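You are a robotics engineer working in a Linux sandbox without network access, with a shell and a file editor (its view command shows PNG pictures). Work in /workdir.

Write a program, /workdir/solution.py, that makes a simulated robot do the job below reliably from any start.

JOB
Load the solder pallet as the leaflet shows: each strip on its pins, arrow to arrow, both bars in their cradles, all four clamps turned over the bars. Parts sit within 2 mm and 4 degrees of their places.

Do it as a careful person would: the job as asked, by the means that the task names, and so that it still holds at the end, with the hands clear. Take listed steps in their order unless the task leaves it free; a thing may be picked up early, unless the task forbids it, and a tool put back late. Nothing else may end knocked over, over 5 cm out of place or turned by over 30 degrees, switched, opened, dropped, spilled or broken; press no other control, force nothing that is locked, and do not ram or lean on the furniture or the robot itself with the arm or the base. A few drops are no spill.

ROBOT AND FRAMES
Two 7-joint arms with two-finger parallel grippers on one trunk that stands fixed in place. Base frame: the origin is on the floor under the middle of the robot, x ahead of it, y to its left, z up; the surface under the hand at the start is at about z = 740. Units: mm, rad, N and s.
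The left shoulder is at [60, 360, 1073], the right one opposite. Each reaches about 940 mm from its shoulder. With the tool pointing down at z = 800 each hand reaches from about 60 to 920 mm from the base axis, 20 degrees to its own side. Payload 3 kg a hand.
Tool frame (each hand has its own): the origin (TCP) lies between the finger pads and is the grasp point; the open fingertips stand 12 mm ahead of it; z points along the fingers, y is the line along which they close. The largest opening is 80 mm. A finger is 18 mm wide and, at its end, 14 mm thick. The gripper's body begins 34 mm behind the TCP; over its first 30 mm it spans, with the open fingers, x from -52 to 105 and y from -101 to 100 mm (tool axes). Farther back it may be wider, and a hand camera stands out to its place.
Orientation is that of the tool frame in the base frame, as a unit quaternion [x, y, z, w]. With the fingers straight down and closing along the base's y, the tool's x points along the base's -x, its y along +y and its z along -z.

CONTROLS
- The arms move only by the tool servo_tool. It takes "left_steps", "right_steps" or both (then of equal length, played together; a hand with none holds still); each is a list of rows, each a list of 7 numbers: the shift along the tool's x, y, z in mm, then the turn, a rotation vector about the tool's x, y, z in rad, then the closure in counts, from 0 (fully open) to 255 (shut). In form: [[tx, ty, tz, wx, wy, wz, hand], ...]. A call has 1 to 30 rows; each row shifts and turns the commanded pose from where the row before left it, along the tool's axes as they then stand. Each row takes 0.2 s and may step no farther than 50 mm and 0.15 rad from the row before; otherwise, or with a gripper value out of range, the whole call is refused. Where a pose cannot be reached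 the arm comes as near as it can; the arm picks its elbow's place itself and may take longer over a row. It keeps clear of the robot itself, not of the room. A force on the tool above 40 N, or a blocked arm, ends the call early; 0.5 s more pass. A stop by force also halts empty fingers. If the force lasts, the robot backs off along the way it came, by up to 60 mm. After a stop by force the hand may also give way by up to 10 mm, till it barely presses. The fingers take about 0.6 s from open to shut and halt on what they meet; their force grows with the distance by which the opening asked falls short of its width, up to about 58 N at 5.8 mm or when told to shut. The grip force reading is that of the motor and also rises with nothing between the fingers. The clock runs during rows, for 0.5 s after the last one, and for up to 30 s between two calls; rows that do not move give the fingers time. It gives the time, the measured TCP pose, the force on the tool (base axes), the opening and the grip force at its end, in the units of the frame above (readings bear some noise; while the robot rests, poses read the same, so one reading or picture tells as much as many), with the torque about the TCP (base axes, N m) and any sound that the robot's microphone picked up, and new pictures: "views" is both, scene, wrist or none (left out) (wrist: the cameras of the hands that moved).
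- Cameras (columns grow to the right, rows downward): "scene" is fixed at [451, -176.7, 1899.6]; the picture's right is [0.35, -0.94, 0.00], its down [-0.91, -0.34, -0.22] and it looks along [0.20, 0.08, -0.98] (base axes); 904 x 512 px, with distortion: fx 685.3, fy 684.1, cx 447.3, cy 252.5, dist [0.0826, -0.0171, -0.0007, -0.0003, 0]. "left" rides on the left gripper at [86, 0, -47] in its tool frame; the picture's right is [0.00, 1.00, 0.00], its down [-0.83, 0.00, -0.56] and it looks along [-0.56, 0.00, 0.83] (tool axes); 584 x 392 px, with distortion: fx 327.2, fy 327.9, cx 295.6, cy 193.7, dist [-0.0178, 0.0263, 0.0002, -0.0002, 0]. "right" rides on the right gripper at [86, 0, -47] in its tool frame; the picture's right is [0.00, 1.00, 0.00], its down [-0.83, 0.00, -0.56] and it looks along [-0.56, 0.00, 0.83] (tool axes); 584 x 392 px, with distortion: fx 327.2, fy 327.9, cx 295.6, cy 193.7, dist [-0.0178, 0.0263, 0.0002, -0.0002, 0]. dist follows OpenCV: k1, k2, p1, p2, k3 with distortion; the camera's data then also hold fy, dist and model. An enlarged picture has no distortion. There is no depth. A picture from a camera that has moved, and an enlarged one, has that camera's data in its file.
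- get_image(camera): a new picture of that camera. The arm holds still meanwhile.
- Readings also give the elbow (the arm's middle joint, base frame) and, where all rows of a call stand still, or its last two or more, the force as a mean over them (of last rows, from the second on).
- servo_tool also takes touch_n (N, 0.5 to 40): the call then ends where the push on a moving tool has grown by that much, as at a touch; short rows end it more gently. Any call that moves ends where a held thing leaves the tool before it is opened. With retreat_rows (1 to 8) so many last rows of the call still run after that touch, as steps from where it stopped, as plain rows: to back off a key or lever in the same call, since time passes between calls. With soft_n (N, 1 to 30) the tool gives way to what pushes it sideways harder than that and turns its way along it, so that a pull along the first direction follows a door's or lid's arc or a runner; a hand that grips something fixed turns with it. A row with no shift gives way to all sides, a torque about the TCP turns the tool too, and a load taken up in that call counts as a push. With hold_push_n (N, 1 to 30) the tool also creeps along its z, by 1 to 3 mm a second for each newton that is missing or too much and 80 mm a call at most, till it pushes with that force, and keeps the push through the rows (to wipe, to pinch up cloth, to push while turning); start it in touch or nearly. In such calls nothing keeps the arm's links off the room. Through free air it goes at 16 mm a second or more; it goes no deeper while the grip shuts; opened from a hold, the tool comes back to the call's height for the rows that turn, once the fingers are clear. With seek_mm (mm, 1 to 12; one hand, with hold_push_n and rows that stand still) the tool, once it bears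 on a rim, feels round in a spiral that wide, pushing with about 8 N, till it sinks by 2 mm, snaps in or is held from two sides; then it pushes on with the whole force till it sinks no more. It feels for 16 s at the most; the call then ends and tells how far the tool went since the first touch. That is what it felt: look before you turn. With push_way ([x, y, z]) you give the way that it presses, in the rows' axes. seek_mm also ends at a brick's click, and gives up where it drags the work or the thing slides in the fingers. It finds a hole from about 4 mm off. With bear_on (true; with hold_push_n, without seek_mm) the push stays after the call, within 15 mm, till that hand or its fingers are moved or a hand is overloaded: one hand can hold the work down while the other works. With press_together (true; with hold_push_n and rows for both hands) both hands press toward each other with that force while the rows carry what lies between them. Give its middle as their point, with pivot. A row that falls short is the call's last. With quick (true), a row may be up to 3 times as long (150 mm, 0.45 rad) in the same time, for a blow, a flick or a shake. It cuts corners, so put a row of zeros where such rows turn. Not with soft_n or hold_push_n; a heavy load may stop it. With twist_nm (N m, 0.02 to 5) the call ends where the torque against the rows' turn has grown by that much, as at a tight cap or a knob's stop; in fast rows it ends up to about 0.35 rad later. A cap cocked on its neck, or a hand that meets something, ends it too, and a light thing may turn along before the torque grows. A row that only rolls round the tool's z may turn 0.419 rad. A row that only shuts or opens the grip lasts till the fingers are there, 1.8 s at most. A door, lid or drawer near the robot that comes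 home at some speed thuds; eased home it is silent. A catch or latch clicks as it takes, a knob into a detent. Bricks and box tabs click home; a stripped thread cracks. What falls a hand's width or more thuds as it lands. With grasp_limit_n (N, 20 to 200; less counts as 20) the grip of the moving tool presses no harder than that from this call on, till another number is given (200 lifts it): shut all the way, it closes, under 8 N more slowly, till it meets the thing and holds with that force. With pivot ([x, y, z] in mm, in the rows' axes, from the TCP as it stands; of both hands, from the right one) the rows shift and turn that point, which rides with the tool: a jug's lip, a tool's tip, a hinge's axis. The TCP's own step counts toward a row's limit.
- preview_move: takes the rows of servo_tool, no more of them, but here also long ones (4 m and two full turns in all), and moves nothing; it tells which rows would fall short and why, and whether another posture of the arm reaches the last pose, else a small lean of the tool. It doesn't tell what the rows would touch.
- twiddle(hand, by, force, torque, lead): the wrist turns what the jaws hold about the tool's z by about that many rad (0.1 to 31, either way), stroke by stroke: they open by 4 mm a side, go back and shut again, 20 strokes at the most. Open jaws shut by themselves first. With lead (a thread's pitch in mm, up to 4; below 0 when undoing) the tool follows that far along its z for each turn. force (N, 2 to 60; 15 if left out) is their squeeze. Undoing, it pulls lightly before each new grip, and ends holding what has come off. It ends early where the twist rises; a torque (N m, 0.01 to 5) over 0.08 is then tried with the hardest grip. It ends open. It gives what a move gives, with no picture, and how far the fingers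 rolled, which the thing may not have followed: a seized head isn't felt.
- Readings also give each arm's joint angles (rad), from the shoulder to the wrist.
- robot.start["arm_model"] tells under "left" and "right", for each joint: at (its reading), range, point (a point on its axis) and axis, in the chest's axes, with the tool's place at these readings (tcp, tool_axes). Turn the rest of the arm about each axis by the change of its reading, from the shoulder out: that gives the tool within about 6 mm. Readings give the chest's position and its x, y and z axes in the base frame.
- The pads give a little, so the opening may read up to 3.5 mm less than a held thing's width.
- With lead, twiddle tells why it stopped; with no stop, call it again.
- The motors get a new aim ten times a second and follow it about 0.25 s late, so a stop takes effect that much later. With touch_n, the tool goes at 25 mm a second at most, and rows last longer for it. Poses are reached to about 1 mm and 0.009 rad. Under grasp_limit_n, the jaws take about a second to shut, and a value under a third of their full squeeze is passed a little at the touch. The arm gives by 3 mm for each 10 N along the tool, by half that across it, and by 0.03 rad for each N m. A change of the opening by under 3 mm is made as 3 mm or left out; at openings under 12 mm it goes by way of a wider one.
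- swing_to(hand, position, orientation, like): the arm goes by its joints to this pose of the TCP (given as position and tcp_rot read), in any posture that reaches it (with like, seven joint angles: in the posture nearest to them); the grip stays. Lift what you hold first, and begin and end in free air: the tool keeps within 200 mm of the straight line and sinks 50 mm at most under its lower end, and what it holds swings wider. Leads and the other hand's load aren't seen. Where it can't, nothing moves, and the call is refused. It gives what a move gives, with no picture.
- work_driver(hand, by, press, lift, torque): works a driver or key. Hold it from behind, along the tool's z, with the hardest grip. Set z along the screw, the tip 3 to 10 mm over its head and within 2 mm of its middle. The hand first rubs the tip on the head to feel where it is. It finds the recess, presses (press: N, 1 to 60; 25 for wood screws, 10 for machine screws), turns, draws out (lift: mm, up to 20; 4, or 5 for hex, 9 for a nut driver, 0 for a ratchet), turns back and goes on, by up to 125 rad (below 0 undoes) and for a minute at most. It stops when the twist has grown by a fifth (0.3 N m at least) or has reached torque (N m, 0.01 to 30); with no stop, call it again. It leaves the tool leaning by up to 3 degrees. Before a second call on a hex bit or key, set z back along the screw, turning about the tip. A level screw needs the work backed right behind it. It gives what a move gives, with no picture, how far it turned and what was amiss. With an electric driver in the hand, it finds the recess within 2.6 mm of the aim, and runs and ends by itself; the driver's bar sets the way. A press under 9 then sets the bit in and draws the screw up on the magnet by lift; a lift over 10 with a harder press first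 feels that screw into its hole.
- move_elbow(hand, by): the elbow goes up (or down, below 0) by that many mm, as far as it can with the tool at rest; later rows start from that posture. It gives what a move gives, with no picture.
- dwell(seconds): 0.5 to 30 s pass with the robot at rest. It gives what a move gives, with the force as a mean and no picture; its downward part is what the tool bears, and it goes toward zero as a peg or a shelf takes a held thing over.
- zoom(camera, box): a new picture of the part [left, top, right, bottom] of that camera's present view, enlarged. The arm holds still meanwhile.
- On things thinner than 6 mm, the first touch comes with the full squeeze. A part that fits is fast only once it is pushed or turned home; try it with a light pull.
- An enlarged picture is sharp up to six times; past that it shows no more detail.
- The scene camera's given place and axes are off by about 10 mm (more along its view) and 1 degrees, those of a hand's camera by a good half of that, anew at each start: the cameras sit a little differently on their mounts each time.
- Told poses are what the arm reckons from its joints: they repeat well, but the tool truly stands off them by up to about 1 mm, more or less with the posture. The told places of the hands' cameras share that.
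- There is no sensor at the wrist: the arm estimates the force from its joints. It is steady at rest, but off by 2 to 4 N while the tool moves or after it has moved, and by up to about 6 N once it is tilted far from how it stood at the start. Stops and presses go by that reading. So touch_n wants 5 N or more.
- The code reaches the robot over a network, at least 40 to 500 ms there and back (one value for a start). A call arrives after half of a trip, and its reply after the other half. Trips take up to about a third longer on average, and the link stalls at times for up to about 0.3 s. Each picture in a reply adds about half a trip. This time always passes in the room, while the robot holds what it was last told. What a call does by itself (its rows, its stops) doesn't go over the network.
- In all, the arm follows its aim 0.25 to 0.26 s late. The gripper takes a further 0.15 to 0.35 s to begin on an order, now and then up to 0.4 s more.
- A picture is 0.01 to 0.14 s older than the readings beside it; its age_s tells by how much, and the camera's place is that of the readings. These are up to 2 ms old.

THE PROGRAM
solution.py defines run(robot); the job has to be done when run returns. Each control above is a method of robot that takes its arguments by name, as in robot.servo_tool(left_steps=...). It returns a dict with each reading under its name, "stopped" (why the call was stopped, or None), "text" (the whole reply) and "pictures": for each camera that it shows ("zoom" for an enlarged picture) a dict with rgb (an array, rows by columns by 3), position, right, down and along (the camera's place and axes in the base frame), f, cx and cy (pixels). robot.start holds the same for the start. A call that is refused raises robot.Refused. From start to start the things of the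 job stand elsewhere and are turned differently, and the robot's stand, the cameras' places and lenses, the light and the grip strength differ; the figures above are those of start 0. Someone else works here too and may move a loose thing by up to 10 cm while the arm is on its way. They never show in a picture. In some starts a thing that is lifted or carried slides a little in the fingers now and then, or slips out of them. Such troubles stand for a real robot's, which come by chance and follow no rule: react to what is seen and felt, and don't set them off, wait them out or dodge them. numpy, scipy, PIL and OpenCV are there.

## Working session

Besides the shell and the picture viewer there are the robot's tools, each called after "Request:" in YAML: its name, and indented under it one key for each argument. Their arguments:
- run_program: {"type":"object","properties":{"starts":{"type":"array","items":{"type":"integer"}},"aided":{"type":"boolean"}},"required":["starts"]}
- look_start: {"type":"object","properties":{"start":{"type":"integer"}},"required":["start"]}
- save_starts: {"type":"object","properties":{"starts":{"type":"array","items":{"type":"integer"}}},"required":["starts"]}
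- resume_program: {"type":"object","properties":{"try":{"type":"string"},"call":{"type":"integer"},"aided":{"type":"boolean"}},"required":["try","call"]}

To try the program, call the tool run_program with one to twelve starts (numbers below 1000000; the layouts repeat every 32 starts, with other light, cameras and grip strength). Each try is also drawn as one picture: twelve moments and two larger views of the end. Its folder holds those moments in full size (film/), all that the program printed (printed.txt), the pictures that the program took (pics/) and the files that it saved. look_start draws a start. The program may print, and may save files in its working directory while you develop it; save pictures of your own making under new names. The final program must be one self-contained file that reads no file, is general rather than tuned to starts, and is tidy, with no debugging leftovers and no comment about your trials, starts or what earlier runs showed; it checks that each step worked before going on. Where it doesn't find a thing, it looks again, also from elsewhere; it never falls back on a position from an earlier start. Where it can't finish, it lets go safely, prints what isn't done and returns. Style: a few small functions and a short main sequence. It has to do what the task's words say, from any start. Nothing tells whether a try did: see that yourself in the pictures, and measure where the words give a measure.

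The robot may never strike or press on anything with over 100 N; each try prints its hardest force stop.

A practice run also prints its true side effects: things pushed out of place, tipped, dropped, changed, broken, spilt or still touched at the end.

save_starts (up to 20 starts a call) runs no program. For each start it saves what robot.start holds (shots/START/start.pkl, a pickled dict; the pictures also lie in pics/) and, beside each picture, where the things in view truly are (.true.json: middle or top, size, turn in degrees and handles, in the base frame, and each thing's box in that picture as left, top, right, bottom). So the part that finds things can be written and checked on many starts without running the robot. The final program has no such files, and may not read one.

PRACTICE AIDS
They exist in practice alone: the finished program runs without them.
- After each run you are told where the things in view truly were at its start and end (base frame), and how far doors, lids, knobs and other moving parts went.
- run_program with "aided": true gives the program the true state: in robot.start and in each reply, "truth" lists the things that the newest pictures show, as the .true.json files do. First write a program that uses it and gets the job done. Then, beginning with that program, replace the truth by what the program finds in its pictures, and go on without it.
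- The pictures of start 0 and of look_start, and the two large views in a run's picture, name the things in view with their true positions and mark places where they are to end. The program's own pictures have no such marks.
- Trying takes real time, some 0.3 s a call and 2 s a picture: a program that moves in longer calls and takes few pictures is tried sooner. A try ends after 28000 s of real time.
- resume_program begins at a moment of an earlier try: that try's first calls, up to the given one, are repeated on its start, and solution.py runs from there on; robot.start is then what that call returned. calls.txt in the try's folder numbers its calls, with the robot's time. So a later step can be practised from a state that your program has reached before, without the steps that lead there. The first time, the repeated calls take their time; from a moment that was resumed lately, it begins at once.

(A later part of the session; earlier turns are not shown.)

```bash
cd /workdir && cat src/3_vision.py
```

```text
# ---------------------------------------------------------------- seeing

class View:
    """A hand camera's picture, with the camera's corrected pose and white balance."""

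    def __init__(self, picture, tool, width, mount, gains):
        self.lens, self.tool = picture, tool
        self.told = np.eye(4)
        self.told[:3] = np.c_[picture["right"], picture["down"], picture["along"], picture["position"]]
        self.pose = self.told @ frame(*mount)
        self.rgb = cv2.GaussianBlur(picture["rgb"].astype(np.float32), (0, 0), 0.7) * np.float32(gains)
        red, green, blue = cv2.split(self.rgb)
        self.shades = [-(red + green) / 2, self.rgb.min(2), (red + green) / 2 - blue,
                       blue - red, green - red, red - green, blue]
        self.open = np.ones_like(red)
        for side, block in product((1, -1), (box(0, 7.5, 11, 8.5, -9, 13), box(0, 16, 12, 17, -36, -5))):
            finger = self.pixels(apply(tool, (corners(block) + [0, width / 2, 0]) * [1, side, 1]))
            cv2.fillConvexPoly(self.open, cv2.convexHull(np.int32(finger)), 0)

    def pixels(self, points, pose=None):
        local = apply(inv(self.pose if pose is None else pose), points)
        depth = np.maximum(local[..., 2], 1)
        x, y = np.clip(local[..., 0] / depth, -2, 2), np.clip(local[..., 1] / depth, -2, 2)
        k1, k2, p1, p2 = self.lens["dist"][:4]
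        r2 = x * x + y * y
        swell = 1 + k1 * r2 + k2 * r2 * r2
        x, y = (x * swell + 2 * p1 * x * y + p2 * (r2 + 2 * x * x),
                y * swell + 2 * p2 * x * y + p1 * (r2 + 2 * y * y))
        return np.stack([self.lens["f"] * x + self.lens["cx"], self.lens["fy"] * y + self.lens["cy"]], -1)

    def sees(self, points, blockers=()):
        """Which points are in the picture and hidden by neither a finger nor a (pose, box)."""
        seen = sample(self.open, self.pixels(points)[None])[0] > 0.99
        for pose, block in blockers:
            start = apply(inv(pose), points)
            ray = apply(inv(pose), self.pose[:3, 3]) - start
            hits = (block[:, None] + [[[0.2]], [[-0.2]]] - start) / np.where(abs(ray) < 1e-9, 1e-9, ray)
            seen &= np.maximum(hits.min(0).max(1), 0) > hits.max(0).min(1)
        return seen


def sample(image, pixels):
    pixels = np.float32(pixels)
    return cv2.remap(image, pixels[..., 0], pixels[..., 1], cv2.INTER_LINEAR)


def facing(view, pose, edges):
    return ((apply(inv(pose), view.pose[:3, 3]) - edges[:, :3])[:, :2] * edges[:, 3:5]).sum(1) > 0


def match_edges(view, model, pose, span, blockers=()):
    """For each model edge in sight: its row, the best edge pixel within span, its normal, its step."""
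    edges = model.edges[(model.edges[:, 7] == 0) | (span <= 4)].copy()
    edges[:, 2] -= facing(view, pose, edges) * edges[:, 5]
    own = [(pose, block) for block in model.boxes[bool(model.cutouts):]]
    edges = edges[view.sees(apply(pose, edges[:, :3]), own + list(blockers))]
    if len(edges) < 8:
        return None
    outward = np.c_[edges[:, 3:5], np.zeros(len(edges))]
    here, out, along = (view.pixels(apply(pose, edges[:, :3] + step))
                        for step in (0, outward, np.cross(outward, [0, 0, 1])))
    normal = (along - here)[:, ::-1] * [1, -1]
    normal *= (np.sign((normal * (out - here)).sum(1)) / norm(normal, axis=1))[:, None]
    offsets = np.arange(-span - 1.5, span + 1.6, 0.5)
    line = here[:, None] + offsets[:, None] * normal[:, None]
    profile = np.choose(edges[:, 6:7].astype(int), [sample(shade, line) for shade in view.shades])
    drop = (profile[:, :-4] - profile[:, 4:]) * (sample(view.open, line[:, :-4]) * sample(view.open, line[:, 4:]))
    drop = np.where(edges[:, 6:7] == METAL, abs(drop), drop)
    offsets, rows = offsets[2:-2], np.arange(len(edges))
    best = (drop * (1 - 0.4 * (offsets / span) ** 2))[:, 1:-1].argmax(1) + 1
    before, peak, after = (drop[rows, best + i] for i in (-1, 0, 1))
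    shift = np.clip((after - before) / np.maximum(4 * peak - 2 * before - 2 * after, 1e-3), -1, 1)
    return edges, here + (offsets[best] + shift / 2)[:, None] * normal, normal, peak


def misses(view, matches, pose, camera=None):
    edges, found, normal, step = matches
    return ((view.pixels(apply(pose, edges[:, :3]), camera) - found) * normal).sum(1) * (step > 5)


FLAT = (1e3, 1e3, 1e-3, 1e-5, 1e-5, 10)
LEVEL = (1e3, 1e3, 0.5, 1e-3, 1e-3, 10)
LOOSE = (1e3, 1e3, 10, 0.05, 0.05, 10)
HELD = (20, 1, 5, 0.005, 0.2, 0.02)
PIVOT = (0.3, 0.3, 0.3, 1e-5, 1e-5, 10)


@dataclass
class Fit:
    """A fitted pose, the shares of the outline and of the fine marks in sight that agree with it,
    the summed contrast of the agreeing edges, and the matches of the agreeing marks."""
    pose: np.ndarray
    outline: float = 0
    detail: float = 0
    evidence: float = 0
    marks: tuple = ((),)


def align(view, model, pose, give=FLAT, spans=(8, 5, 3, 2), blockers=()):
    """Fit the model's edges to the picture. give is how freely each of the six axes may change."""
    start, change = pose, np.zeros(6)
    for span in spans:
        matches = match_edges(view, model, pose, span, blockers)
        if matches is None:
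            return Fit(pose)
        fine = matches[0][:, 7] > 0

        def errors(change):
            miss = misses(view, matches, start @ frame(*change))
            damping = np.sqrt(np.hypot(1, miss / (0.2 * span)) + abs(miss) / span) * (2 - fine)
            return np.r_[miss / damping, change / give]

        change = least_squares(errors, change, method="lm", x_scale=(1, 1, 1, 0.02, 0.02, 0.02), xtol=1e-4).x
        pose = start @ frame(*change)
    scale = view.lens["f"] / norm(apply(pose, matches[0][:, :3]) - view.pose[:3, 3], axis=1)
    agree = (abs(misses(view, matches, pose)) < np.clip(0.4 * scale, 1.2, 1.8)) & (matches[3] > 5)
    shares = [agree[kind].sum() / max(kind.sum(), 20) for kind in (~fine, fine)]
    return Fit(pose, *shares, matches[3][agree].sum(), tuple(m[agree & fine] for m in matches))


def support(view, model, pose):
    """How well the picture's edges lie at the model's fine marks."""
    matches = match_edges(view, model, pose, 1.5)
    if matches is None:
        return 0
    return (np.clip(matches[3], 0, 25) * matches[0][:, 7] / np.hypot(1, misses(view, matches, pose))).sum()


def lengthwise(view, model, pose, reach):
    """The pose, shifted along the part to where its cross edges show best."""
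    return max((pose @ frame(x) for x in np.arange(-reach, reach, 0.5)), key=lambda p: support(view, model, p))


def level_grid(xs, ys, z):
    return np.stack(np.broadcast_arrays(xs[:, None], ys, z), -1)


def top_view(view, points):
    """The picture's colours at a level grid of points, and which of them it shows."""
    pixels, ray = view.pixels(points), view.pose[:3, 3] - points
    steep = norm(ray[..., :2], axis=2) < 1.7 * ray[..., 2]
    return sample(view.rgb, pixels), steep & (sample(view.open, pixels) > 0.99)


def table_like(rgb, table):
    tint = np.log((rgb + 3) / table)
    return (np.ptp(tint, axis=-1) < 0.15) & (tint[..., 1] > -1)


def table_colour(view, table):
    """The table's colour as bright as this picture shows it."""
    bare = view.rgb[table_like(view.rgb, table)]
    return np.median(bare, 0) if len(bare) > 5000 else table


def likeness(rgb, shade, table):
    """From 0 to 1, how much each pixel looks like a thing of this shade rather than the table."""
    red, green, blue = np.moveaxis(rgb + 3, -1, 0)
    light = (red + green) / (table[0] + table[1])
    if shade == DARK:
        return np.clip((0.75 - light) / 0.2, 0, 1)
    if shade == WHITE:
        warmth = np.log((red + green) / (2 * blue)) / np.log((table[0] + table[1]) / (2 * table[2]))
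        return np.clip((0.8 - abs(warmth)) / 0.35, 0, 1) * np.clip((light - 0.5) / 0.15, 0, 1)
    excess = blue - (red + green) / 2 if shade == BLUE else green - np.maximum(red, blue)
    level = 0.16 if shade == BLUE else 0.06
    mask = np.float32(np.clip(excess / table.mean() / level - 0.5, 0, 1))
    return cv2.morphologyEx(mask, cv2.MORPH_CLOSE, cv2.getStructuringElement(cv2.MORPH_ELLIPSE, (7, 7)))


def candidates(view, model, table, middle, radius, count):
    """Rough poses on the table where the model's outline matches the colours of the top view."""
    block, pitch = model.boxes[0], 4 if model is PALLET else 2
    reach = pitch * int((norm(block[1, :2]) + 12) / pitch)
    z = TABLE + (12 if model is BAR else block[1, 2])
    steps = np.arange(-radius - reach, radius + reach + 0.1, pitch)
    points = level_grid(middle[0] + steps, middle[1] + steps, z)
    rgb, valid = top_view(view, points)
    look = np.float32((2 * likeness(rgb, model.shade, table) - 1) * valid)
    steps = np.arange(-reach, reach + 0.1, pitch)
    grid = level_grid(steps, steps, 0)
    angles, scores = np.arange(0, 180, 4 if model is BAR else 6) * DEG, []
    for angle in angles:
        local = apply(frame(rz=-angle), grid)[..., :2]

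        def within(area, margin=0):
            return ((local > area[0, :2] - margin) & (local < area[1, :2] + margin)).all(-1)

        inside = within(block) & ~np.any([within(c) for c in model.cutouts], axis=0)
        around = within(block, 12) & ~inside & (within(block) | ~within(block, 4))
        stencil = np.float32(inside / inside.sum() - around / around.sum()) / 2
        scores.append(cv2.matchTemplate(look, stencil, cv2.TM_CCORR))
    best, turn, edge = np.max(scores, 0), np.argmax(scores, 0), reach // pitch
    poses = []
    while len(poses) < count and best.max() > 0.3:
        row, column = np.unravel_index(best.argmax(), best.shape)
        poses.append(frame(*points[row + edge, column + edge, :2], TABLE, rz=angles[turn[row, column]]))
        taken = cv2.boxPoints(((float(column), float(row)), (3.2 * block[1, 1] / pitch + 6, 3 * block[1, 0] / pitch),
                               -angles[turn[row, column]] / DEG))
        cv2.fillConvexPoly(best, np.int32(taken), 0)
    return poses


def arrow_lead(view, model, pose):
    """Above 0 if a strip's white arrow is at the pose's +x end, below 0 if it is at the other."""
    patch = np.array([(x, y, BOARD[1, 2]) for x in (39.5, 40.5, 41.5) for y in (4.5, 6, 7.5)])
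    votes = []
    for end, sign in ((pose, 1), (pose @ HALF_TURN, -1)):
        arrow, bare = apply(end, patch), apply(end, patch * [1, 0, 1] + [1.5, 13.5, 0])
        seen = view.sees(arrow, [(end, SOCKETS)]) & view.sees(bare, [(end, SOCKETS)])
        if seen.sum() >= 3:
            white, plain = (sample(view.shades[WHITE], view.pixels(p[seen])[None]).mean() for p in (arrow, bare))
            votes.append(sign * ((white - plain) / (white + plain) - 0.06))
    return sum(votes)


def find_pallet(view, middle, radius, blockers=()):
    """The pallet's best fit anywhere near middle, with height and tilt left loose, or None."""
    table = np.percentile(view.rgb.reshape(-1, 3), 70, axis=0)
    fits = [align(view, PALLET, rough @ turn, LOOSE, (10, 6, 3, 2), blockers)
            for rough in candidates(view, PALLET, table, middle, radius, 2) for turn in (np.eye(4), HALF_TURN)]
    fits = [fit for fit in fits if fit.outline > 0.4 and len(fit.marks[0]) >= 25]
    return max(fits, key=lambda fit: fit.marks[3].sum(), default=None)


def lies_free(view, model, pose, table):
    """Whether the table shows along both sides of the part, as it does not for a print on the leaflet."""
    edges, table = model.edges[model.edges[:, 7] == 0], table_colour(view, table)
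    points = apply(pose, edges[:, :3] + np.c_[5 * edges[:, 3:5], -edges[:, 2] * facing(view, pose, edges)])
    bare, seen = table_like(sample(view.rgb, view.pixels(points)[None])[0], table), view.sees(points)
    return all((bare & side).sum() > 0.6 * side.sum() + 2 for side in (seen & (edges[:, 4] == y) for y in (1, -1)))


def find_parts(view, model, table, middle, radius, z, blockers=()):
    """(merit, pose) of each part of this kind that lies on the table near middle."""
    found, table = [], table_colour(view, table)
    for rough in candidates(view, model, table, middle, radius, 5):
        scale = view.lens["f"] / norm(rough[:3, 3] - view.pose[:3, 3])
        fit = align(view, model, raised(rough, z - TABLE), FLAT, (max(8 * scale, 6), 5, 3, 2), blockers)
        if fit.outline > 0.6:
            if model is BAR:
                fit = align(view, model, lengthwise(view, model, fit.pose, 30), FLAT, (2, 2))
            backwards = model is not BAR and arrow_lead(view, model, fit.pose) < 0
            in_sight = view.sees(apply(fit.pose, model.edges[:, :3])).mean()
            found.append((fit.outline * in_sight * scale, fit.pose @ HALF_TURN if backwards else fit.pose))
    return found


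def find_held(view, model, expected):
    """The pose of the part in the fingers, which may have slid or swung there, or None."""
    if model is BAR:
        fit = align(view, model, lengthwise(view, model, expected, 20), (20, 1, 1, 0.005, 0.02, 0.02), (3, 2))
        return fit.pose if fit.detail > 0.4 else None
    pivot = inv(expected) @ view.tool
    fits = []
    for slide, swing in product((0, -6, 6), (0, -8, 8, -16, 16)):
        start = view.tool @ frame(x=slide, ry=swing * DEG) @ inv(pivot)
        fits.append(align(view, model, start, HELD, (20, 10, 4, 2)))
        if fits[0].outline > 0.85:
            break
    best = max(fits, key=lambda fit: fit.evidence)
    return best.pose if best.outline > 0.6 else None
```

```bash
cd /workdir && cat src/4_arm.py src/5_bench.py
```

```text
# ---------------------------------------------------------------- one arm

UPPER_ARM, FOREARM, WRIST_OFFSET, WRIST_LENGTH = 326.6, 392.8, 88, 207
MAX_STRETCH, MAX_ROLL = 712, 150 * DEG
CAMERA = frame(86, 0, -47, ry=-34.2 * DEG)
# Points on the gripper's body and camera that come nearest to things, in the tool frame.
HAND = np.vstack([underside(box(0, 0, 33, 102, -34, 0), 14), underside(box(85, 0, 12, 16, -37, 0), 12),
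                  corners(box(27, 0, 79, 16, -100, -55)), corners(box(0, 0, 33, 102, -100, -60))])


def fingers(opening):
    right = np.vstack([underside(box(0, 7.5, 9, 7.5, 12, 0), 8), underside(box(0, 20, 10, 6, -8, 0), 10)])
    right[:, 1] += opening / 2
    return np.vstack([right, right * [1, -1, 1]])


class Arm:
    """Moves one hand along straight lines. aim is the commanded pose, pose the measured one."""

    def __init__(self, robot, hand):
        self.robot, self.hand, self.side = robot, hand, 1 if hand == "left" else -1
        self.shoulder = np.add(robot.start["chest position"], robot.start["arm_model"][hand]["point"][0])
        self.rest = frame(380, self.side * 430, 1050) @ DOWN
        self.mount, self.gains, self.table = np.zeros(6), np.ones(3), None
        self.read(robot.start)
        self.aim, self.opening = self.pose, 80
        self.held, self.grasp = None, None

    def read(self, reply):
        turn = Rotation.from_quat(reply[self.hand + "_tcp_rot"]).as_rotvec()
        self.pose = frame(*reply[self.hand + "_position"], *turn)
        self.width, self.force = reply[self.hand + "_width"], np.array(reply[self.hand + "_force"])

    def look(self):
        picture = self.robot.get_image(camera=self.hand)["pictures"][self.hand]
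        return View(picture, self.pose, self.width, self.mount, self.gains)

    def bearing(self, pose):
        return np.arctan2(pose[1, 3] - self.shoulder[1], pose[0, 3] - self.shoulder[0])

    def split(self, pose):
        """Place, lean and yaw of a tool pose; the yaw is the one within the last joint's range."""
        axis = np.cross([0, 0, -1], pose[:3, 2])
        lean = axis * np.arctan2(norm(axis), -pose[2, 2]) / max(norm(axis), 1e-9)
        middle = self.bearing(pose) - self.side * 45 * DEG
        return np.r_[pose[:3, 3], lean[:2], middle + wrap(heading(frame(0, 0, 0, *-lean) @ pose @ DOWN) - middle)]

    def stretch(self, pose):
        """How far from the shoulder the wrist has to be."""
        reach = pose[:3, 3] - WRIST_LENGTH * pose[:3, 2] - self.shoulder
        along = reach @ pose[:3, 2]
        return np.hypot(np.sqrt(reach @ reach - along ** 2) - WRIST_OFFSET, along)

    def reaches(self, pose, slack=0):
        stretch, bearing = self.stretch(pose), self.bearing(pose)
        outward = max(pose[0, 2] * np.cos(bearing) + pose[1, 2] * np.sin(bearing), 0)
        return (260 + 500 * outward - slack < stretch < MAX_STRETCH + slack and self.side * pose[1, 3] > -260 - slack
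                and abs(self.split(pose)[5] - bearing + self.side * 45 * DEG) < MAX_ROLL + slack * DEG)

    def shape(self):
        """The low points of the hand and of what it holds, in the tool frame."""
        points = [HAND, fingers(max(self.width, self.opening))]
        if self.held is not None:
            points.append(apply(inv(self.grasp), footprint(self.held, 0)))
        return np.vstack(points)

    def path(self, stops, step):
        poses = [stops[0]]
        for start, end in zip(stops, stops[1:]):
            start, end = self.split(start), self.split(end)
            count = int(max(norm((end - start)[:3]) / step, norm((end - start)[3:]) / 0.12)) + 1
            poses += [frame(*q[:5]) @ frame(rz=q[5]) @ DOWN for q in np.linspace(start, end, count + 1)[1:]]
        return poses

    def move(self, *stops, step=45, opening=None, **options):
        """Go through the stops; False if the arm was stopped or ended far from the last one."""
        self.opening = self.opening if opening is None else opening
        poses = self.path([self.aim, *stops, stops[-1]], step)
        rows = [[*map(float, unframe(inv(a) @ b)), 255 * (1 - self.opening / 80)] for a, b in zip(poses, poses[1:])]
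        for first in range(0, len(rows), 30):
            reply = self.robot.servo_tool(**{self.hand + "_steps": rows[first:first + 30]}, **options)
            self.read(reply)
            if reply["stopped"]:
                break
        miss = unframe(inv(stops[-1]) @ self.pose)
        arrived = not reply["stopped"] and norm(miss[:3]) < 7 and norm(miss[3:]) < 5 * DEG
        self.aim = stops[-1] if arrived else self.pose
        return arrived

    def approach(self, goal, *heights):
        """Sink in stages to just over the goal, taking up the arm's own error at each."""
        for height in heights:
            self.aim = self.pose
            if not self.move(raised(goal, height), step=10):
                return

    def jaws(self, opening):
        self.opening = opening
        self.read(self.robot.servo_tool(**{self.hand + "_steps": [[0, 0, 0, 0, 0, 0, 255 * (1 - opening / 80)]]}))

    def lower(self, goal, step):
        """Go down gently; returns how far above the goal the hand has ended."""
        self.aim = self.pose
        self.move(raised(goal, self.pose[2, 3] - goal[2, 3] - step), goal, step=step, touch_n=10)
        return self.pose[2, 3] - goal[2, 3]

    def rise(self, height):
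        self.move(raised(self.aim, height), step=12)

    def has_part(self):
        if self.held is not None and abs(self.held.width - 1 - self.width) > 2.5:
            self.held = None
        return self.held is not None


# ---------------------------------------------------------------- the bench and the way over it

CELL = 3
CELLS = level_grid(np.arange(150, 1300, CELL), np.arange(-1000, 800, CELL), TABLE)


class Unfinished(Exception):
    """The job cannot be carried on."""


def cell_of(points):
    index = np.rint((points[..., :2] - CELLS[0, 0, :2]) / CELL).astype(int)
    return np.clip(index, 0, np.array(CELLS.shape[:2]) - 1)


def lookup(layer, points):
    return layer[tuple(cell_of(points).T)]


def paint(layer, pose, block, margin):
    """Raise the layer to the box's top, over its footprint and a margin around it."""
    points = apply(pose, corners(block + [[-margin, -margin, 0], [margin, margin, 0]]))
    mask = cv2.fillConvexPoly(np.zeros(layer.shape, np.uint8), cv2.convexHull(np.int32(cell_of(points)[:, ::-1])), 1)
    np.maximum(layer, points[:, 2].max(), out=layer, where=mask > 0)


def clearance(heights, pose, points):
    points = apply(pose, points)
    return (points[:, 2] - lookup(heights, points)).min()


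class Bench:
    """What is known of the table: the pallet's pose, the loose parts and the filled seats."""

    def __init__(self, robot):
        self.arms = [Arm(robot, "right"), Arm(robot, "left")]
        self.pallet, self.loose, self.filled = None, [], set()
        self.bare = np.zeros(CELLS.shape[:2], bool)
        self.backdrop = np.full(CELLS.shape[:2], TABLE)

    def loaded(self, without=None):
        return [(self.pallet @ seat.pose, block) for seat in self.filled if seat is not without
                for block in seat.model.boxes]

    def solids(self, without=None):
        loose = [(part.pose, block) for part in self.loose if part is not without for block in part.model.boxes]
        return loose + self.loaded() + [(self.pallet, block) for block in PALLET.boxes]

    def heights(self, without=None, margin=3):
        """The top of everything but one part, for each cell."""
        layer = self.backdrop.copy()
        for pose, block in self.solids(without) if self.pallet is not None else ():
            paint(layer, pose, block, margin)
        return layer


def travel(bench, arm, goal, opening=None):
    """Go up, over everything and down to the goal, after the other arm has made way."""
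    for other in bench.arms:
        if other is not arm and goal is not arm.rest and apart(other.pose, other.rest) > 30:
            travel(bench, other, other.rest)
    arm.opening = arm.opening if opening is None else opening
    heights, shape = bench.heights(), arm.shape()

    def above(pose, level, pull):
        inward = frame(rz=arm.bearing(pose))[:2, 0] * -min(pull, max(arm.stretch(pose) - 450, 0))
        return frame(*inward, max(TABLE + level - apply(pose, shape)[:, 2].min(), 0)) @ pose

    for level, pull in product((62, 120, 200), (0, 80, 160, 240)):
        stops = [above(arm.aim, level, 0), above(arm.aim, level, pull), above(goal, level, pull), above(goal, level, 0)]
        if all(arm.stretch(pose) < MAX_STRETCH + 5 and clearance(heights, pose, shape) > 5
               for pose in arm.path(stops, 30)[1:-1]):
            break
    return arm.move(*stops, goal, step=45 if arm.held is None else 35)


def vantage(bench, arm, target, height, turn=0, pitch=10):
    """A pose from which the camera faces the target from this height, near this turn and pitch."""
    heights = bench.heights()
    choices = product(range(-180, 181, 15), range(-35, 31, 5), (0, 60, 120))
    for t, p, back in sorted(choices, key=lambda c: abs(c[0] - turn) + 3 * abs(c[1] - pitch) + 2 * c[2]):
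        bearing = frame(rz=arm.bearing(target))
        pose = bearing @ frame(rz=t * DEG) @ DOWN @ frame(ry=p * DEG)
        camera = pose @ CAMERA
        pose[:3, 3] = target[:3, 3] + camera[:3, 2] * height / camera[2, 2] - camera[:3, 3] - back * bearing[:3, 0]
        if arm.reaches(pose, -8) and clearance(heights, pose, np.vstack([HAND, fingers(80)])) > 25:
            return pose
    return None


def look_at(bench, arm, target, height, turn=0, pitch=10):
    pose = vantage(bench, arm, target, height, turn, pitch)
    if pose is not None:
        travel(bench, arm, pose, opening=80)
    return arm.look()


def free_arm(bench, pose):
    return min(bench.arms, key=lambda arm: (arm.held is not None, norm(pose[:2, 3] - arm.shoulder[:2])))


# ---------------------------------------------------------------- looking around

def level_pose(pose, z):
    return frame(pose[0, 3], pose[1, 3], z, rz=heading(pose))


def search_pallet(bench):
    """Look for the pallet where it was last seen, then all over the table."""
    places = [frame(x, y, TABLE) for x in (680, 520) for y in (-150, 200, -450)]
    for place in ([] if bench.pallet is None else [bench.pallet]) + places:
        view = look_at(bench, free_arm(bench, place), place, 380)
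        fit = find_pallet(view, place[:2, 3], 320)
        if fit:
            bench.pallet = level_pose(fit.pose, TABLE if bench.pallet is None else bench.pallet[2, 3])
            return view
    raise Unfinished("the pallet was not found")


def track_pallet(bench, view, blockers=()):
    """The pallet's pose as this picture shows it and its strips, or None if it is not where it was."""
    strips = [seat.model.edges + np.pad(seat.pose[:3, 3], (0, 5)) for seat in bench.filled if seat.model is not BAR]
    model = replace(PALLET, edges=np.vstack([PALLET.edges, *strips]))
    fits = [align(view, model, bench.pallet, LEVEL, spans, bench.loaded() + list(blockers))
            for spans in ((4, 3, 2), (12, 6, 3, 2))]
    fit = max(fits, key=lambda fit: fit.evidence)
    if fit.detail < 0.5 or fit.detail + fit.outline < 1.0:
        return None
    bench.pallet = level_pose(fit.pose, bench.pallet[2, 3])
    return fit.pose


def is_at(model, pose, goal, tolerance):
    points = corners(model.boxes[0])
    miss = apply(pose, points) - apply(goal, points)
    return norm(miss[:, :2], axis=1).max() < tolerance and abs(miss[:, 2]).max() < tolerance + 0.8


def is_seated(bench, view, pallet, seat):
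    """Whether the picture shows a part of the right kind lying in this seat."""
    goal = pallet @ seat.pose
    fit = align(view, seat.model, goal, FLAT, (4, 3, 2), bench.loaded(without=seat))
    return fit.outline > 0.7 and fit.detail > 0.4 and is_at(seat.model, fit.pose, goal, 1.8)


def check_seats(bench):
    """Look at each row of the pallet and note which seats are filled."""
    search_pallet(bench)
    for row in ROWS:
        place = bench.pallet @ frame(row)
        view = look_at(bench, free_arm(bench, place), place, 190, pitch=20)
        pallet = track_pallet(bench, view)
        for seat in reversed(SEATS) if pallet is not None else ():
            if seat.pose[0, 3] == row:
                bench.filled.discard(seat)
                if is_seated(bench, view, pallet, seat):
                    bench.filled.add(seat)


def calibrate(bench, arm):
    """Find the camera's true mount and white balance from several views of the empty pallet."""
    for _ in range(3):
        sights = []
        for height, turn, pitch in ((230, 0, 25), (200, 75 * arm.side, 10), (170, 0, -10),
                                    (200, -70 * arm.side, 10), (230, -150 * arm.side, 20), (170, -20 * arm.side, 10)):
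            view = look_at(bench, arm, bench.pallet, height, turn, pitch)
            fit = find_pallet(view, bench.pallet[:2, 3], 140)
            if fit:
                sights.append((view, fit.marks, fit.pose))
        sights = [sight for sight in sights if apart(sight[2], sights[-1][2]) < 30]
        if len(sights) >= 4 and fit_mount(bench, arm, sights) < 1.0:
            view = sights[0][0]
            plate, table = (np.median(sample(view.rgb, view.pixels(apply(sights[0][2], [points])))[0], 0)
                            for points in ([(x, y, PLATE) for x in (-25, 0, 25) for y in (-120, -100, 100, 120)],
                                           [(x + dx, y, 0) for x in ROWS for dx in (-12, 0) for y in COLUMNS]))
            arm.gains = plate.mean() / plate
            arm.table = table * arm.gains
            return
        search_pallet(bench)
    raise Unfinished(f"the {arm.hand} camera could not be calibrated")


def fit_mount(bench, arm, sights):
    """Fit the mount and the pallet's pose to the views' marks; returns the error in pixels."""
    start = level_pose(sights[-1][2], bench.pallet[2, 3])
    give = np.array([10, 10, 15, 0.03, 0.03, 0.03, 1e3, 1e3, 0.5, 0.002, 0.002, 10])

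    def errors(x):
        return np.concatenate([misses(view, marks, start @ frame(*x[6:]), view.told @ frame(*x[:6])) * 0.3
                               for view, marks, _ in sights] + [x / give])

    fit = least_squares(errors, np.zeros(12), x_scale=give.clip(0, 1))
    error = fit.fun[:-12].std() / 0.3
    if error < 1.0:
        pallet = start @ frame(*fit.x[6:])
        arm.mount, bench.pallet = fit.x[:6], level_pose(pallet, pallet[2, 3])
    return error


def loose_parts(bench, arm, view, model, middle, radius):
    found = find_parts(view, model, arm.table, middle, radius, bench.pallet[2, 3], bench.loaded())
    return [(score, pose) for score, pose in found
            if all(apart(pose, bench.pallet @ seat.pose) > 6 for seat in SEATS)]


def survey(bench):
    """Find the loose parts, the bare table and what stands behind the pallet."""
    check_seats(bench)
    wanted = [seat.model for seat in SEATS if seat not in bench.filled]
    sightings, seen = [], np.zeros_like(bench.bare)
    bench.bare = seen.copy()
    wide = [(0, y, 400) for y in (-350, -120, 120, 350)]
    close = [(x, y, 300) for y in (440, 240, 50, -50, -240, -440) for x in (-130, 130)]
    for count, (x, y, height) in enumerate(wide + close, 1):
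        place = bench.pallet @ frame(x, y)
        arm = bench.arms[y > 0]
        view = look_at(bench, arm, place, height)
        rgb, valid = top_view(view, CELLS)
        seen |= valid
        bench.bare |= valid & table_like(rgb, table_colour(view, arm.table))
        sightings += [(score, Part(model, pose)) for model in set(wanted)
                      for score, pose in loose_parts(bench, arm, view, model, place[:2, 3], 380)
                      if lies_free(view, model, pose, arm.table)]
        bench.loose = []
        for _, part in sorted(sightings, key=lambda sighting: -sighting[0]):
            if not any(other.covers(part.pose) for other in bench.loose):
                bench.loose.append(part)
        if count >= len(wide):
            map_backdrop(bench, seen)
            if all(sum(part.model is model for part in bench.loose) >= wanted.count(model) for model in wanted):
                return


def map_backdrop(bench, seen):
    """Take whatever is behind the pallet, and neither table nor part, to rise like the leaflet."""
    known = np.zeros(seen.shape)
    for pose, block in bench.solids():
        paint(known, pose, block, 14)
    behind = CELLS[..., 0] > bench.pallet[0, 3] + 125
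    standing = cv2.morphologyEx(np.uint8(seen & ~bench.bare & behind & (known == 0)), cv2.MORPH_OPEN, np.ones((9, 9)))
    depth = np.maximum.accumulate(cv2.dilate(standing, np.ones((1, 7))), 0).cumsum(0) * CELL
    bench.backdrop = TABLE + np.minimum(2.0 * depth, 280)
```

```bash
cd /workdir && cat src/6_plans.py src/7_steps.py
```

```text
# ---------------------------------------------------------------- planning

PLAY = 8.5


@dataclass
class Carry:
    """An arm takes the part, seen as lying at start, by a grasp: to its seat, or else to a spot."""
    cost: float
    arm: Arm
    part: Part
    start: np.ndarray
    grasp: np.ndarray
    spot: np.ndarray = None


@dataclass
class Drag:
    """An arm presses its shut fingertips on the part and draws it over the table by shift."""
    arm: Arm
    part: Part
    press: np.ndarray
    shift: np.ndarray


@cache
def grasps(model):
    """(cost, tool pose in the part's frame) for each way to grip it across its width, easiest first."""
    floor, usual, shifts = (6, 25, (10, 25, 40, 55)) if model is BAR else (10.6, 0, (-24, -12, 0, 12, 24))
    ways = []
    for turn, shift, pitch in product((0, np.pi), shifts, np.arange(-15, 26, 5) * DEG):
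        height = floor + 12 * np.cos(pitch) + 9 * abs(np.sin(pitch))
        cost = abs(shift - usual) / 12 + max(pitch, -2 * pitch) / (5 * DEG)
        ways.append((cost, frame(rz=turn) @ frame(-shift, 0, height) @ DOWN @ frame(ry=pitch)))
    return sorted(ways, key=lambda way: way[0])


@cache
def open_hand(model):
    return np.vstack([HAND, fingers(model.width + PLAY)])


def fits(arm, heights, pose, points, slack=0):
    return arm.reaches(pose, slack) and clearance(heights, pose, points) > 1.5


def takes(bench, part, heights, slack=0):
    """The ways to pick the part up, easiest first. A bar may be taken either way round."""
    starts = [part.pose] + [part.pose @ HALF_TURN] * (part.model is BAR)
    for (cost, grasp), arm, start in product(grasps(part.model), bench.arms, starts):
        if fits(arm, heights, start @ grasp, open_hand(part.model), slack):
            yield Carry(cost, arm, part, start, grasp)


def plan_direct(bench, part, seat):
    heights = bench.heights(part)
    return next((take for take in takes(bench, part, heights)
                 if fits(take.arm, heights, bench.pallet @ seat.pose @ take.grasp, HAND)), None)


def free_spots(bench, model, heights, *near):
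    """Poses on the bare table with room for the part and the fingers, by their distance from these."""
    taken = ~bench.bare | (heights > TABLE)
    places = [frame(x, y, bench.pallet[2, 3]) for x in range(420, 860, 30) for y in range(-600, 400, 30)]
    outline = footprint(model, (15, 38 - model.boxes[0][1, 1]))
    for place in sorted(places, key=lambda place: sum(apart(place, pose) for pose in near)):
        if not lookup(taken, place[None, :3, 3])[0]:
            spots = (place @ frame(rz=turn * DEG) for turn in sorted(range(-150, 181, 30), key=abs))
            yield from (spot for spot in spots if not lookup(taken, apply(spot, outline)).any())


def plan_staging(bench, part, seat):
    """Carry the part to a spot from which one arm can take it to its seat."""
    heights, target = bench.heights(part), bench.pallet @ seat.pose
    firsts = list(islice(takes(bench, part, heights), 10))
    seconds = [(arm, grasp) for (_, grasp), arm in product(grasps(part.model), bench.arms)
               if fits(arm, heights, target @ grasp, HAND, -2)][:4]
    for spot in free_spots(bench, part.model, heights, part.pose, target) if firsts and seconds else ():
        if any(fits(arm, heights, spot @ grasp, open_hand(part.model), -10) for arm, grasp in seconds):
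            for take in firsts:
                if fits(take.arm, heights, spot @ take.grasp, open_hand(part.model), -10):
                    return replace(take, spot=spot)
    return None


def plan_drag(bench, part):
    """Draw a part that no grasp reaches to where one does."""
    heights, shape = bench.heights(part), np.vstack([HAND, fingers(0)])
    arm, outline = free_arm(bench, part.pose), footprint(part.model, 2)
    presses = []
    for lean, turn, along in product((15, 22, 28, 34, 40, 45), (0, 20, -20, 40, -40, 60, -60),
                                     (0, 30, -30, 55, -55) if part.model is BAR else (0, 15, -15)):
        point = apply(part.pose, [along, 0, part.model.boxes[1][1, 2]])
        presses.append(frame(*point, rz=arm.bearing(part.pose) + np.pi + turn * DEG) @ DOWN
                       @ frame(ry=lean * DEG) @ frame(9, 0, -12))
    presses = [press for press in presses if fits(arm, heights, raised(press, -2), shape)]
    for length, turn in product((50, 80, 110, 140, 180), sorted(range(-100, 101, 10), key=abs)):
        way = -length * frame(rz=arm.bearing(part.pose) + turn * DEG)[:3, 0]
        shifts = [frame(*way * share) for share in np.linspace(0.1, 1, 10)]
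        if all(clearance(heights, raised(shift @ part.pose, 5), outline) > 0 for shift in shifts):
            ends = islice(takes(bench, Part(part.model, shifts[-1] @ part.pose), heights, -12), 1)
            for _, press in product(ends, presses):
                if all(fits(arm, heights, shift @ press, shape) for shift in shifts):
                    return Drag(arm, part, press, shifts[-1])
    return None


def plan(bench, seat):
    """The next move that brings a part of the right kind to this seat or nearer to it."""
    parts = sorted((part for part in bench.loose if part.model is seat.model),
                   key=lambda part: apart(part.pose, bench.pallet @ seat.pose))
    direct = [carry for carry in (plan_direct(bench, part, seat) for part in parts) if carry]
    others = chain((plan_staging(bench, part, seat) for part in parts), (plan_drag(bench, part) for part in parts))
    return min(direct, key=lambda carry: carry.cost) if direct else next(filter(None, others), None)

# ---------------------------------------------------------------- handling the parts

def spot_again(bench, arm, part, expected):
    """The part's pose as the hand's camera now shows it, if it is about where expected."""
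    for _, pose in loose_parts(bench, arm, arm.look(), part.model, expected[:2, 3], 40):
        if part.model is BAR and pose[:3, 0] @ expected[:3, 0] < 0:
            pose = pose @ HALF_TURN
        if apart(pose, expected) < 40:
            part.pose = pose
            return True
    return False


def pick(bench, carry):
    """Look at the part from close by, grip it and lift it."""
    arm, part, start = carry.arm, carry.part, carry.start
    hover = 90 if part.model is BAR else 55
    for _ in range(3):
        travel(bench, arm, raised(start @ carry.grasp, hover), opening=part.model.width + PLAY)
        if not spot_again(bench, arm, part, start):
            survey(bench)
            return False
        goal = part.pose @ carry.grasp
        if not fits(arm, bench.heights(part), goal, open_hand(part.model), 5):
            return False
        if apart(part.pose, start) < 12 and abs(wrap(heading(part.pose) - heading(start))) < 10 * DEG:
            break
        start = part.pose
    arm.approach(goal, 22)
    if arm.lower(goal, 3) < 2:
        arm.jaws(0)
        arm.held, arm.grasp = part.model, inv(part.pose) @ arm.pose
    if not arm.has_part():
        arm.jaws(part.model.width + PLAY)
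    arm.rise(25)
    if not arm.has_part():
        survey(bench)
        return False
    bench.loose.remove(part)
    return True


def check_grip(arm, view):
    """Measure how the part sits in the fingers; returns its pose, or None."""
    pose = find_held(view, arm.held, arm.pose @ inv(arm.grasp)) if arm.has_part() else None
    if pose is not None:
        arm.grasp = inv(pose) @ arm.pose
    return pose


def release(arm):
    arm.jaws(arm.held.width + 5)
    arm.held = None
    arm.rise(50)


def put_down(bench, arm, spot):
    """Stand the held part on the table."""
    model = arm.held
    travel(bench, arm, raised(spot @ arm.grasp, 25))
    check_grip(arm, arm.look())
    if not arm.has_part():
        return False
    if arm.lower(raised(spot @ arm.grasp, -1), 2) > 5:
        arm.rise(30)
        return False
    release(arm)
    bench.loose.append(Part(model, spot))
    return True


def set_aside(bench, arm):
    """Put what the hand holds on the nearest free spot."""
    tried = []
    while arm.has_part() and len(tried) < 4:
        heights = bench.heights()
        spot = next((spot for spot in free_spots(bench, arm.held, heights, arm.pose)
                     if all(apart(spot, other) > 100 for other in tried)
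                     and fits(arm, heights, spot @ arm.grasp, open_hand(arm.held), -10)), None)
        if spot is None:
            break
        tried.append(spot)
        put_down(bench, arm, spot)
    if arm.has_part():
        raise Unfinished(f"no room was found to put the {arm.held.name} down")


def seat_part(bench, arm, seat):
    """Line the held part up with its pins or cradles by sight, lower it and let go once it is home."""
    model = seat.model
    hover = 40 if model is BAR else 24
    for _ in range(5):
        travel(bench, arm, raised(bench.pallet @ seat.pose @ arm.grasp, hover))
        view = arm.look()
        held = check_grip(arm, view)
        if held is None:
            return False
        pallet = track_pallet(bench, view, [(held, block) for block in model.boxes])
        if pallet is None:
            search_pallet(bench)
            continue
        goal = pallet @ seat.pose @ arm.grasp
        if not fits(arm, bench.heights(margin=0), goal, HAND, 6):
            return False
        if not is_at(model, held, raised(pallet @ seat.pose, hover), 5):
            continue
        arm.approach(goal, 18, 13, 8.5)
        if not arm.has_part():
            return False
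        if arm.lower(raised(goal, -1), 1.2) < 2.5 and arm.has_part():
            held = check_grip(arm, arm.look())
            if held is not None and is_at(model, held, pallet @ seat.pose, 2):
                release(arm)
                return True
        arm.rise(15)
    return False


def drag(bench, job):
    """Look at the part from above the fingertips, press on it and draw it nearer."""
    arm, part, before = job.arm, job.part, job.part.pose
    travel(bench, arm, raised(job.press, 60), opening=0)
    if not spot_again(bench, arm, part, before):
        return survey(bench)
    if apart(part.pose, before) < 4:
        press = raised(frame(*(part.pose - before)[:3, 3]) @ job.press, -2.5)
        arm.approach(press, 25, 12)
        if arm.move(press, step=2, touch_n=20):
            arm.move(job.shift @ press, step=5)
            part.pose = job.shift @ part.pose
        arm.rise(60)
        if not spot_again(bench, arm, part, part.pose):
            survey(bench)


def carry_on(bench, carry, seat):
    """Take the part in the hand to its spot or its seat; False if that went wrong."""
    if carry.spot is not None:
        return put_down(bench, carry.arm, carry.spot)
    if seat_part(bench, carry.arm, seat):
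        view = carry.arm.look()
        pallet = track_pallet(bench, view, [(bench.pallet @ seat.pose, block) for block in seat.model.boxes])
        if pallet is not None and is_seated(bench, view, pallet, seat):
            bench.filled.add(seat)
    return seat in bench.filled


def load(bench, seat):
    """Fill one seat with a part of its kind."""
    mishaps = 0
    while seat not in bench.filled:
        if mishaps > 3:
            raise Unfinished(f"a {seat.model.name} could not be put in its place")
        job = plan(bench, seat)
        mishaps += 0.3
        if job is None:
            mishaps += 1
            survey(bench)
        elif isinstance(job, Drag):
            drag(bench, job)
        elif pick(bench, job) and not carry_on(bench, job, seat):
            mishaps += 1
            set_aside(bench, job.arm)
            survey(bench)


# ---------------------------------------------------------------- the clamps

def clamp_frame(pallet, clamp, angle):
    """The clamp's pose when it has been turned by this angle from open towards shut."""
    x, side = clamp
    return pallet @ frame(x, side * CLAMP_Y, rz=-side * angle)


def clamp_angle(bench, view, clamp):
    """How far the picture shows the clamp turned towards shut, or None."""
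    pallet = track_pallet(bench, view)
    if pallet is None:
        return None
    tries = [align(view, CLAMP, clamp_frame(pallet, clamp, angle * DEG), PIVOT, (8, 4, 2)) for angle in range(0, 91, 15)]
    fit = max(tries, key=lambda fit: fit.evidence)
    return -clamp[1] * heading(inv(pallet) @ fit.pose) if fit.outline > 0.6 else None


def fork_poses(bench, arm, clamp, angles, lean, flip):
    """Tool poses with the fingers astride the wing at these angles, leaning away from the shoulder."""
    away = frame(rz=arm.bearing(clamp_frame(bench.pallet, clamp, 0)))
    tilt = away @ frame(ry=-lean) @ inv(away)
    poses = []
    for angle in angles:
        wing = clamp_frame(bench.pallet, clamp, angle) @ frame(z=45 + 12 * np.sin(lean))
        poses.append(frame(*wing[:3, 3]) @ tilt @ frame(rz=heading(wing) + flip) @ DOWN)
    return poses


def plan_turn(bench, clamp, angle):
    """The arm, its lean and its poses for turning the clamp from this angle to a little past shut."""
    heights, angles = bench.heights(margin=0), np.linspace(angle, 103 * DEG, 12)
    arms = sorted(bench.arms, key=lambda arm: arm.stretch(clamp_frame(bench.pallet, clamp, 0) @ DOWN))
    for lean, arm, flip in product(np.arange(0, 26, 4) * DEG, arms, (0, np.pi)):
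        poses = fork_poses(bench, arm, clamp, angles, lean, flip)
        if all(fits(arm, heights, pose, HAND) for pose in poses):
            return arm, lean, flip, angles
    raise Unfinished("a clamp is out of reach")


def close_clamp(bench, clamp):
    """Set the fingers loosely astride the red wing and turn it to its stop; check by sight."""
    angle = 0
    for _ in range(6):
        arm, lean, flip, angles = plan_turn(bench, clamp, angle)
        travel(bench, arm, raised(fork_poses(bench, arm, clamp, angles, lean, flip)[0], 50), opening=28)
        angle = clamp_angle(bench, arm.look(), clamp)
        if angle is None:
            search_pallet(bench)
            angle = 0
        elif abs(angle - angles[0]) < 12 * DEG:
            poses = fork_poses(bench, arm, clamp, np.linspace(angle, angles[-1], 12), lean, flip)
            arm.approach(poses[0], 22)
            if arm.lower(poses[0], 4) < 3:
                arm.jaws(10 + 10 * np.sin(lean))
                arm.move(*poses[1:], poses[-2])
                arm.jaws(28)
            arm.rise(50)
            angle = clamp_angle(bench, arm.look(), clamp) or 0
            if angle > 85 * DEG:
                return
    raise Unfinished("a clamp could not be turned over its bar")
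```

```bash
cd /workdir && cat src/8_main.py src/9_dev.py build.sh dv.py t6.py lg.sh
```

```text
def run(robot):
    bench = Bench(robot)
    try:
        search_pallet(bench)
        for arm in bench.arms[::-1]:
            calibrate(bench, arm)
        survey(bench)
        for seat in SEATS:
            load(bench, seat)
        for clamp in CLAMPS:
            close_clamp(bench, clamp)
    except (Unfinished, robot.Refused) as problem:
        print("Not done:", problem)
    for arm in bench.arms:
        travel(bench, arm, arm.rest, opening=80)

# ================= development logging
import pickle as _pk, time as _tm, traceback as _tb
_LOG=open('log.txt','w'); _PICS=[]; _DEPTH=[0]; _ST={}
def _fmt(v):
    if isinstance(v,np.ndarray) and v.shape==(4,4):
        z=np.degrees(np.arccos(np.clip(abs(v[2,2]),0,1)))
        return '[%.1f %.1f %.1f h%.1f t%.1f]'%(*v[:3,3],np.degrees(heading(v if v[2,2]>0 else v@DOWN)),z)
    if isinstance(v,np.ndarray): return str(v.round(2).tolist()) if v.size<13 else ''
    if isinstance(v,Part): return v.model.name+_fmt(v.pose)
    if isinstance(v,Carry): return 'Carry(%s %s %s c%.1f %s)'%(v.arm.hand,_fmt(v.part),_fmt(v.grasp),v.cost,_fmt(v.spot))
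    if isinstance(v,Drag): return 'Drag(%s %s %s %s)'%(v.arm.hand,_fmt(v.part),_fmt(v.press),_fmt(v.shift))
    if isinstance(v,Model): return v.name
    if isinstance(v,Arm): return v.hand
    if isinstance(v,(Bench,View)): return ''
    if isinstance(v,(list,tuple)): return '('+' '.join(_fmt(x) for x in v[:9])+')'
    if isinstance(v,float): return '%.2f'%v
    return str(v)
def _log(*a): _LOG.write('  '*_DEPTH[0]+' '.join(_fmt(x) for x in a)+'\n'); _LOG.flush()
def _trace(name,enter=True):
    if name not in globals(): return
    f=globals()[name]
    def g(*a,**k):
        if enter: _log('>'+name,*a)
        _DEPTH[0]+=1; t=_tm.process_time()
        try: r=f(*a,**k)
        finally: _DEPTH[0]-=1
        _log('<'+name,r,'%.1fs'%(_tm.process_time()-t)); return r
    globals()[name]=g
for _n in ('calibrate','survey','pick','seat_part','put_down','drag','close_clamp','load','search_pallet','set_aside','check_seats','inspect','recover','turn_over'): _trace(_n)
for _n in ('fit_mount','track_pallet','find_held','plan','spot_again','clamp_angle','is_seated','spot','plan_turn'): _trace(_n,False)
_app=Arm.approach
def _app2(self,goal,*hs):
    for h in hs:
        _app(self,goal,h); e=unframe(inv(raised(goal,h))@self.pose); _log('err',np.r_[e[:3],np.degrees(e[3:])])
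Arm.approach=_app2
_al=align
def align(view,model,*a,**k):
    f=_al(view,model,*a,**k)
    c=_tb.extract_stack()[-2].name
    if c in ('track_pallet','is_seated','find_held','clamp_angle') and (c!='find_held' or f.outline>0.5): _log('fit',model,f.pose,float(f.outline),float(f.detail),len(f.marks[0]),int(f.evidence))
    return f
_cg=check_grip
def check_grip(arm,view):
    g=arm.grasp; r=_cg(arm,view)
    if r is not None:
        e=unframe(inv(arm.grasp)@g); _log('slide',arm.held,np.r_[(inv(arm.grasp)-inv(g))[:3,3],np.degrees(e[3:])])
    return r
_look=Arm.look
def _look2(self):
    v=_look(self); b=_ST.get('bench'); 
    _PICS.append(dict(pic=v.lens,tool=v.tool,width=self.width,mount=self.mount,gains=self.gains,table=self.table,hand=self.hand,pallet=b.pallet,held=self.held and self.held.name,grasp=self.grasp,filled=[SEATS.index(s) for s in b.filled],tag='/'.join(f.name for f in _tb.extract_stack()[:-1] if f.name not in('g','run','_run','<module>'))[-60:],truth=_ST.get('truth')))
    _log('pic',len(_PICS)-1); return v
Arm.look=_look2
_binit=Bench.__init__
def _binit2(self,robot): _ST['bench']=self; _binit(self,robot)
Bench.__init__=_binit2
class _Robot:
    def __init__(s,r): s.r=r; s.start=r.start; s.Refused=r.Refused; s.n=0; _ST['truth']=r.start.get('truth')
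    def __getattr__(s,n):
        def f(**k):
            rep=getattr(s.r,n)(**k); s.n+=1
            if rep.get('truth'): _ST['truth']=rep['truth']
            if n!='get_image' and n!='preview_move':
                h='left' if 'left_steps' in k or k.get('hand')=='left' else 'right'
                a=[x for x in _ST['bench'].arms if x.hand==h][0]
                T=frame(*rep[h+'_position'],*Rotation.from_quat(rep[h+'_tcp_rot']).as_rotvec())
                snd=[l for l in rep['text'].split('\n') if 'sound' in l or 'heard' in l]
                _log('.%d'%s.n,h[0],T,'w',rep[h+'_width'],'F',str(rep[h+'_force']),'j',str([round(x,1) for x in rep[h+'_joint angles']]),'t',rep['clock'],('STOP '+rep['stopped'][:110]) if rep['stopped'] else '',*snd)
            return rep
        return f
_run=run
def run(robot):
    try: _run(_Robot(robot))
    except Exception: _log(_tb.format_exc()); raise
    finally:
        b=_ST['bench']; _log('END',*b.loose)
        _pk.dump(dict(pics=_PICS,bare=b.bare,backdrop=b.backdrop,loose=[(p.model.name,p.pose) for p in b.loose],pallet=b.pallet,mount=[a.mount for a in b.arms]),open('pics.pkl','wb'))
#!/bin/bash
cd /workdir
if [ "$1" = final ]; then cat src/[1-8]_*.py > solution.py; else cat src/[1-9]_*.py > solution.py; fi
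python3 -c "import ast;ast.parse(open('solution.py').read())" && wc -l solution.py
import pickle,sys,numpy as np,cv2,importlib.util,glob
src=''.join(open(f).read() for f in sorted(glob.glob('/workdir/src/[1-8]_*.py')))
exec(compile(src,'sol','exec'))
def loadrun(d): return pickle.load(open(d+'/pics.pkl','rb'))
def mkview(p,mount=None,gains=None): return View(p['pic'],p['tool'],p['width'],p['mount'] if mount is None else mount,p['gains'] if gains is None else gains)
def draw(img,view,model,pose,col=(255,0,255),sc=1):
    for u in view.pixels(apply(pose,model.edges[:,:3])): cv2.circle(img,(int(round(u[0]*sc+(sc-1)/2)),int(round(u[1]*sc+(sc-1)/2))),1,col,-1)
def bgr(view,sc=1): 
    im=np.ascontiguousarray(view.lens['rgb'][...,::-1])
    return cv2.resize(im,None,fx=sc,fy=sc,interpolation=cv2.INTER_CUBIC) if sc!=1 else im
def grid(ims,cols):
    ims=list(ims)
    while len(ims)%cols: ims.append(ims[0]*0)
    return np.vstack([np.hstack(ims[i:i+cols]) for i in range(0,len(ims),cols)])
MODELS={m.name:m for m in (BAR,BLUE_STRIP,GREEN_STRIP)}
from dv import *
R=loadrun(sys.argv[1]); ims=[]
for i in map(int,sys.argv[2:]):
    p=R['pics'][i]; v=mkview(p); im=bgr(v,1.5); cv2.putText(im,'%d %s'%(i,p['tag'][-40:]),(4,14),0,0.5,(0,255,255),1)
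    if p['held']: draw(im,v,MODELS[p['held']],p['tool']@inv(p['grasp']),sc=1.5)
    ims.append(im)
cv2.imwrite('pics/t6.png',grid(ims,2))
#!/bin/bash
# brief log
grep -v '^ *\.[0-9]* .* t [0-9.]* $\|^ *err\|^ *fit \|^ *pic ' $1/log.txt | cut -c1-${2:-170}
```

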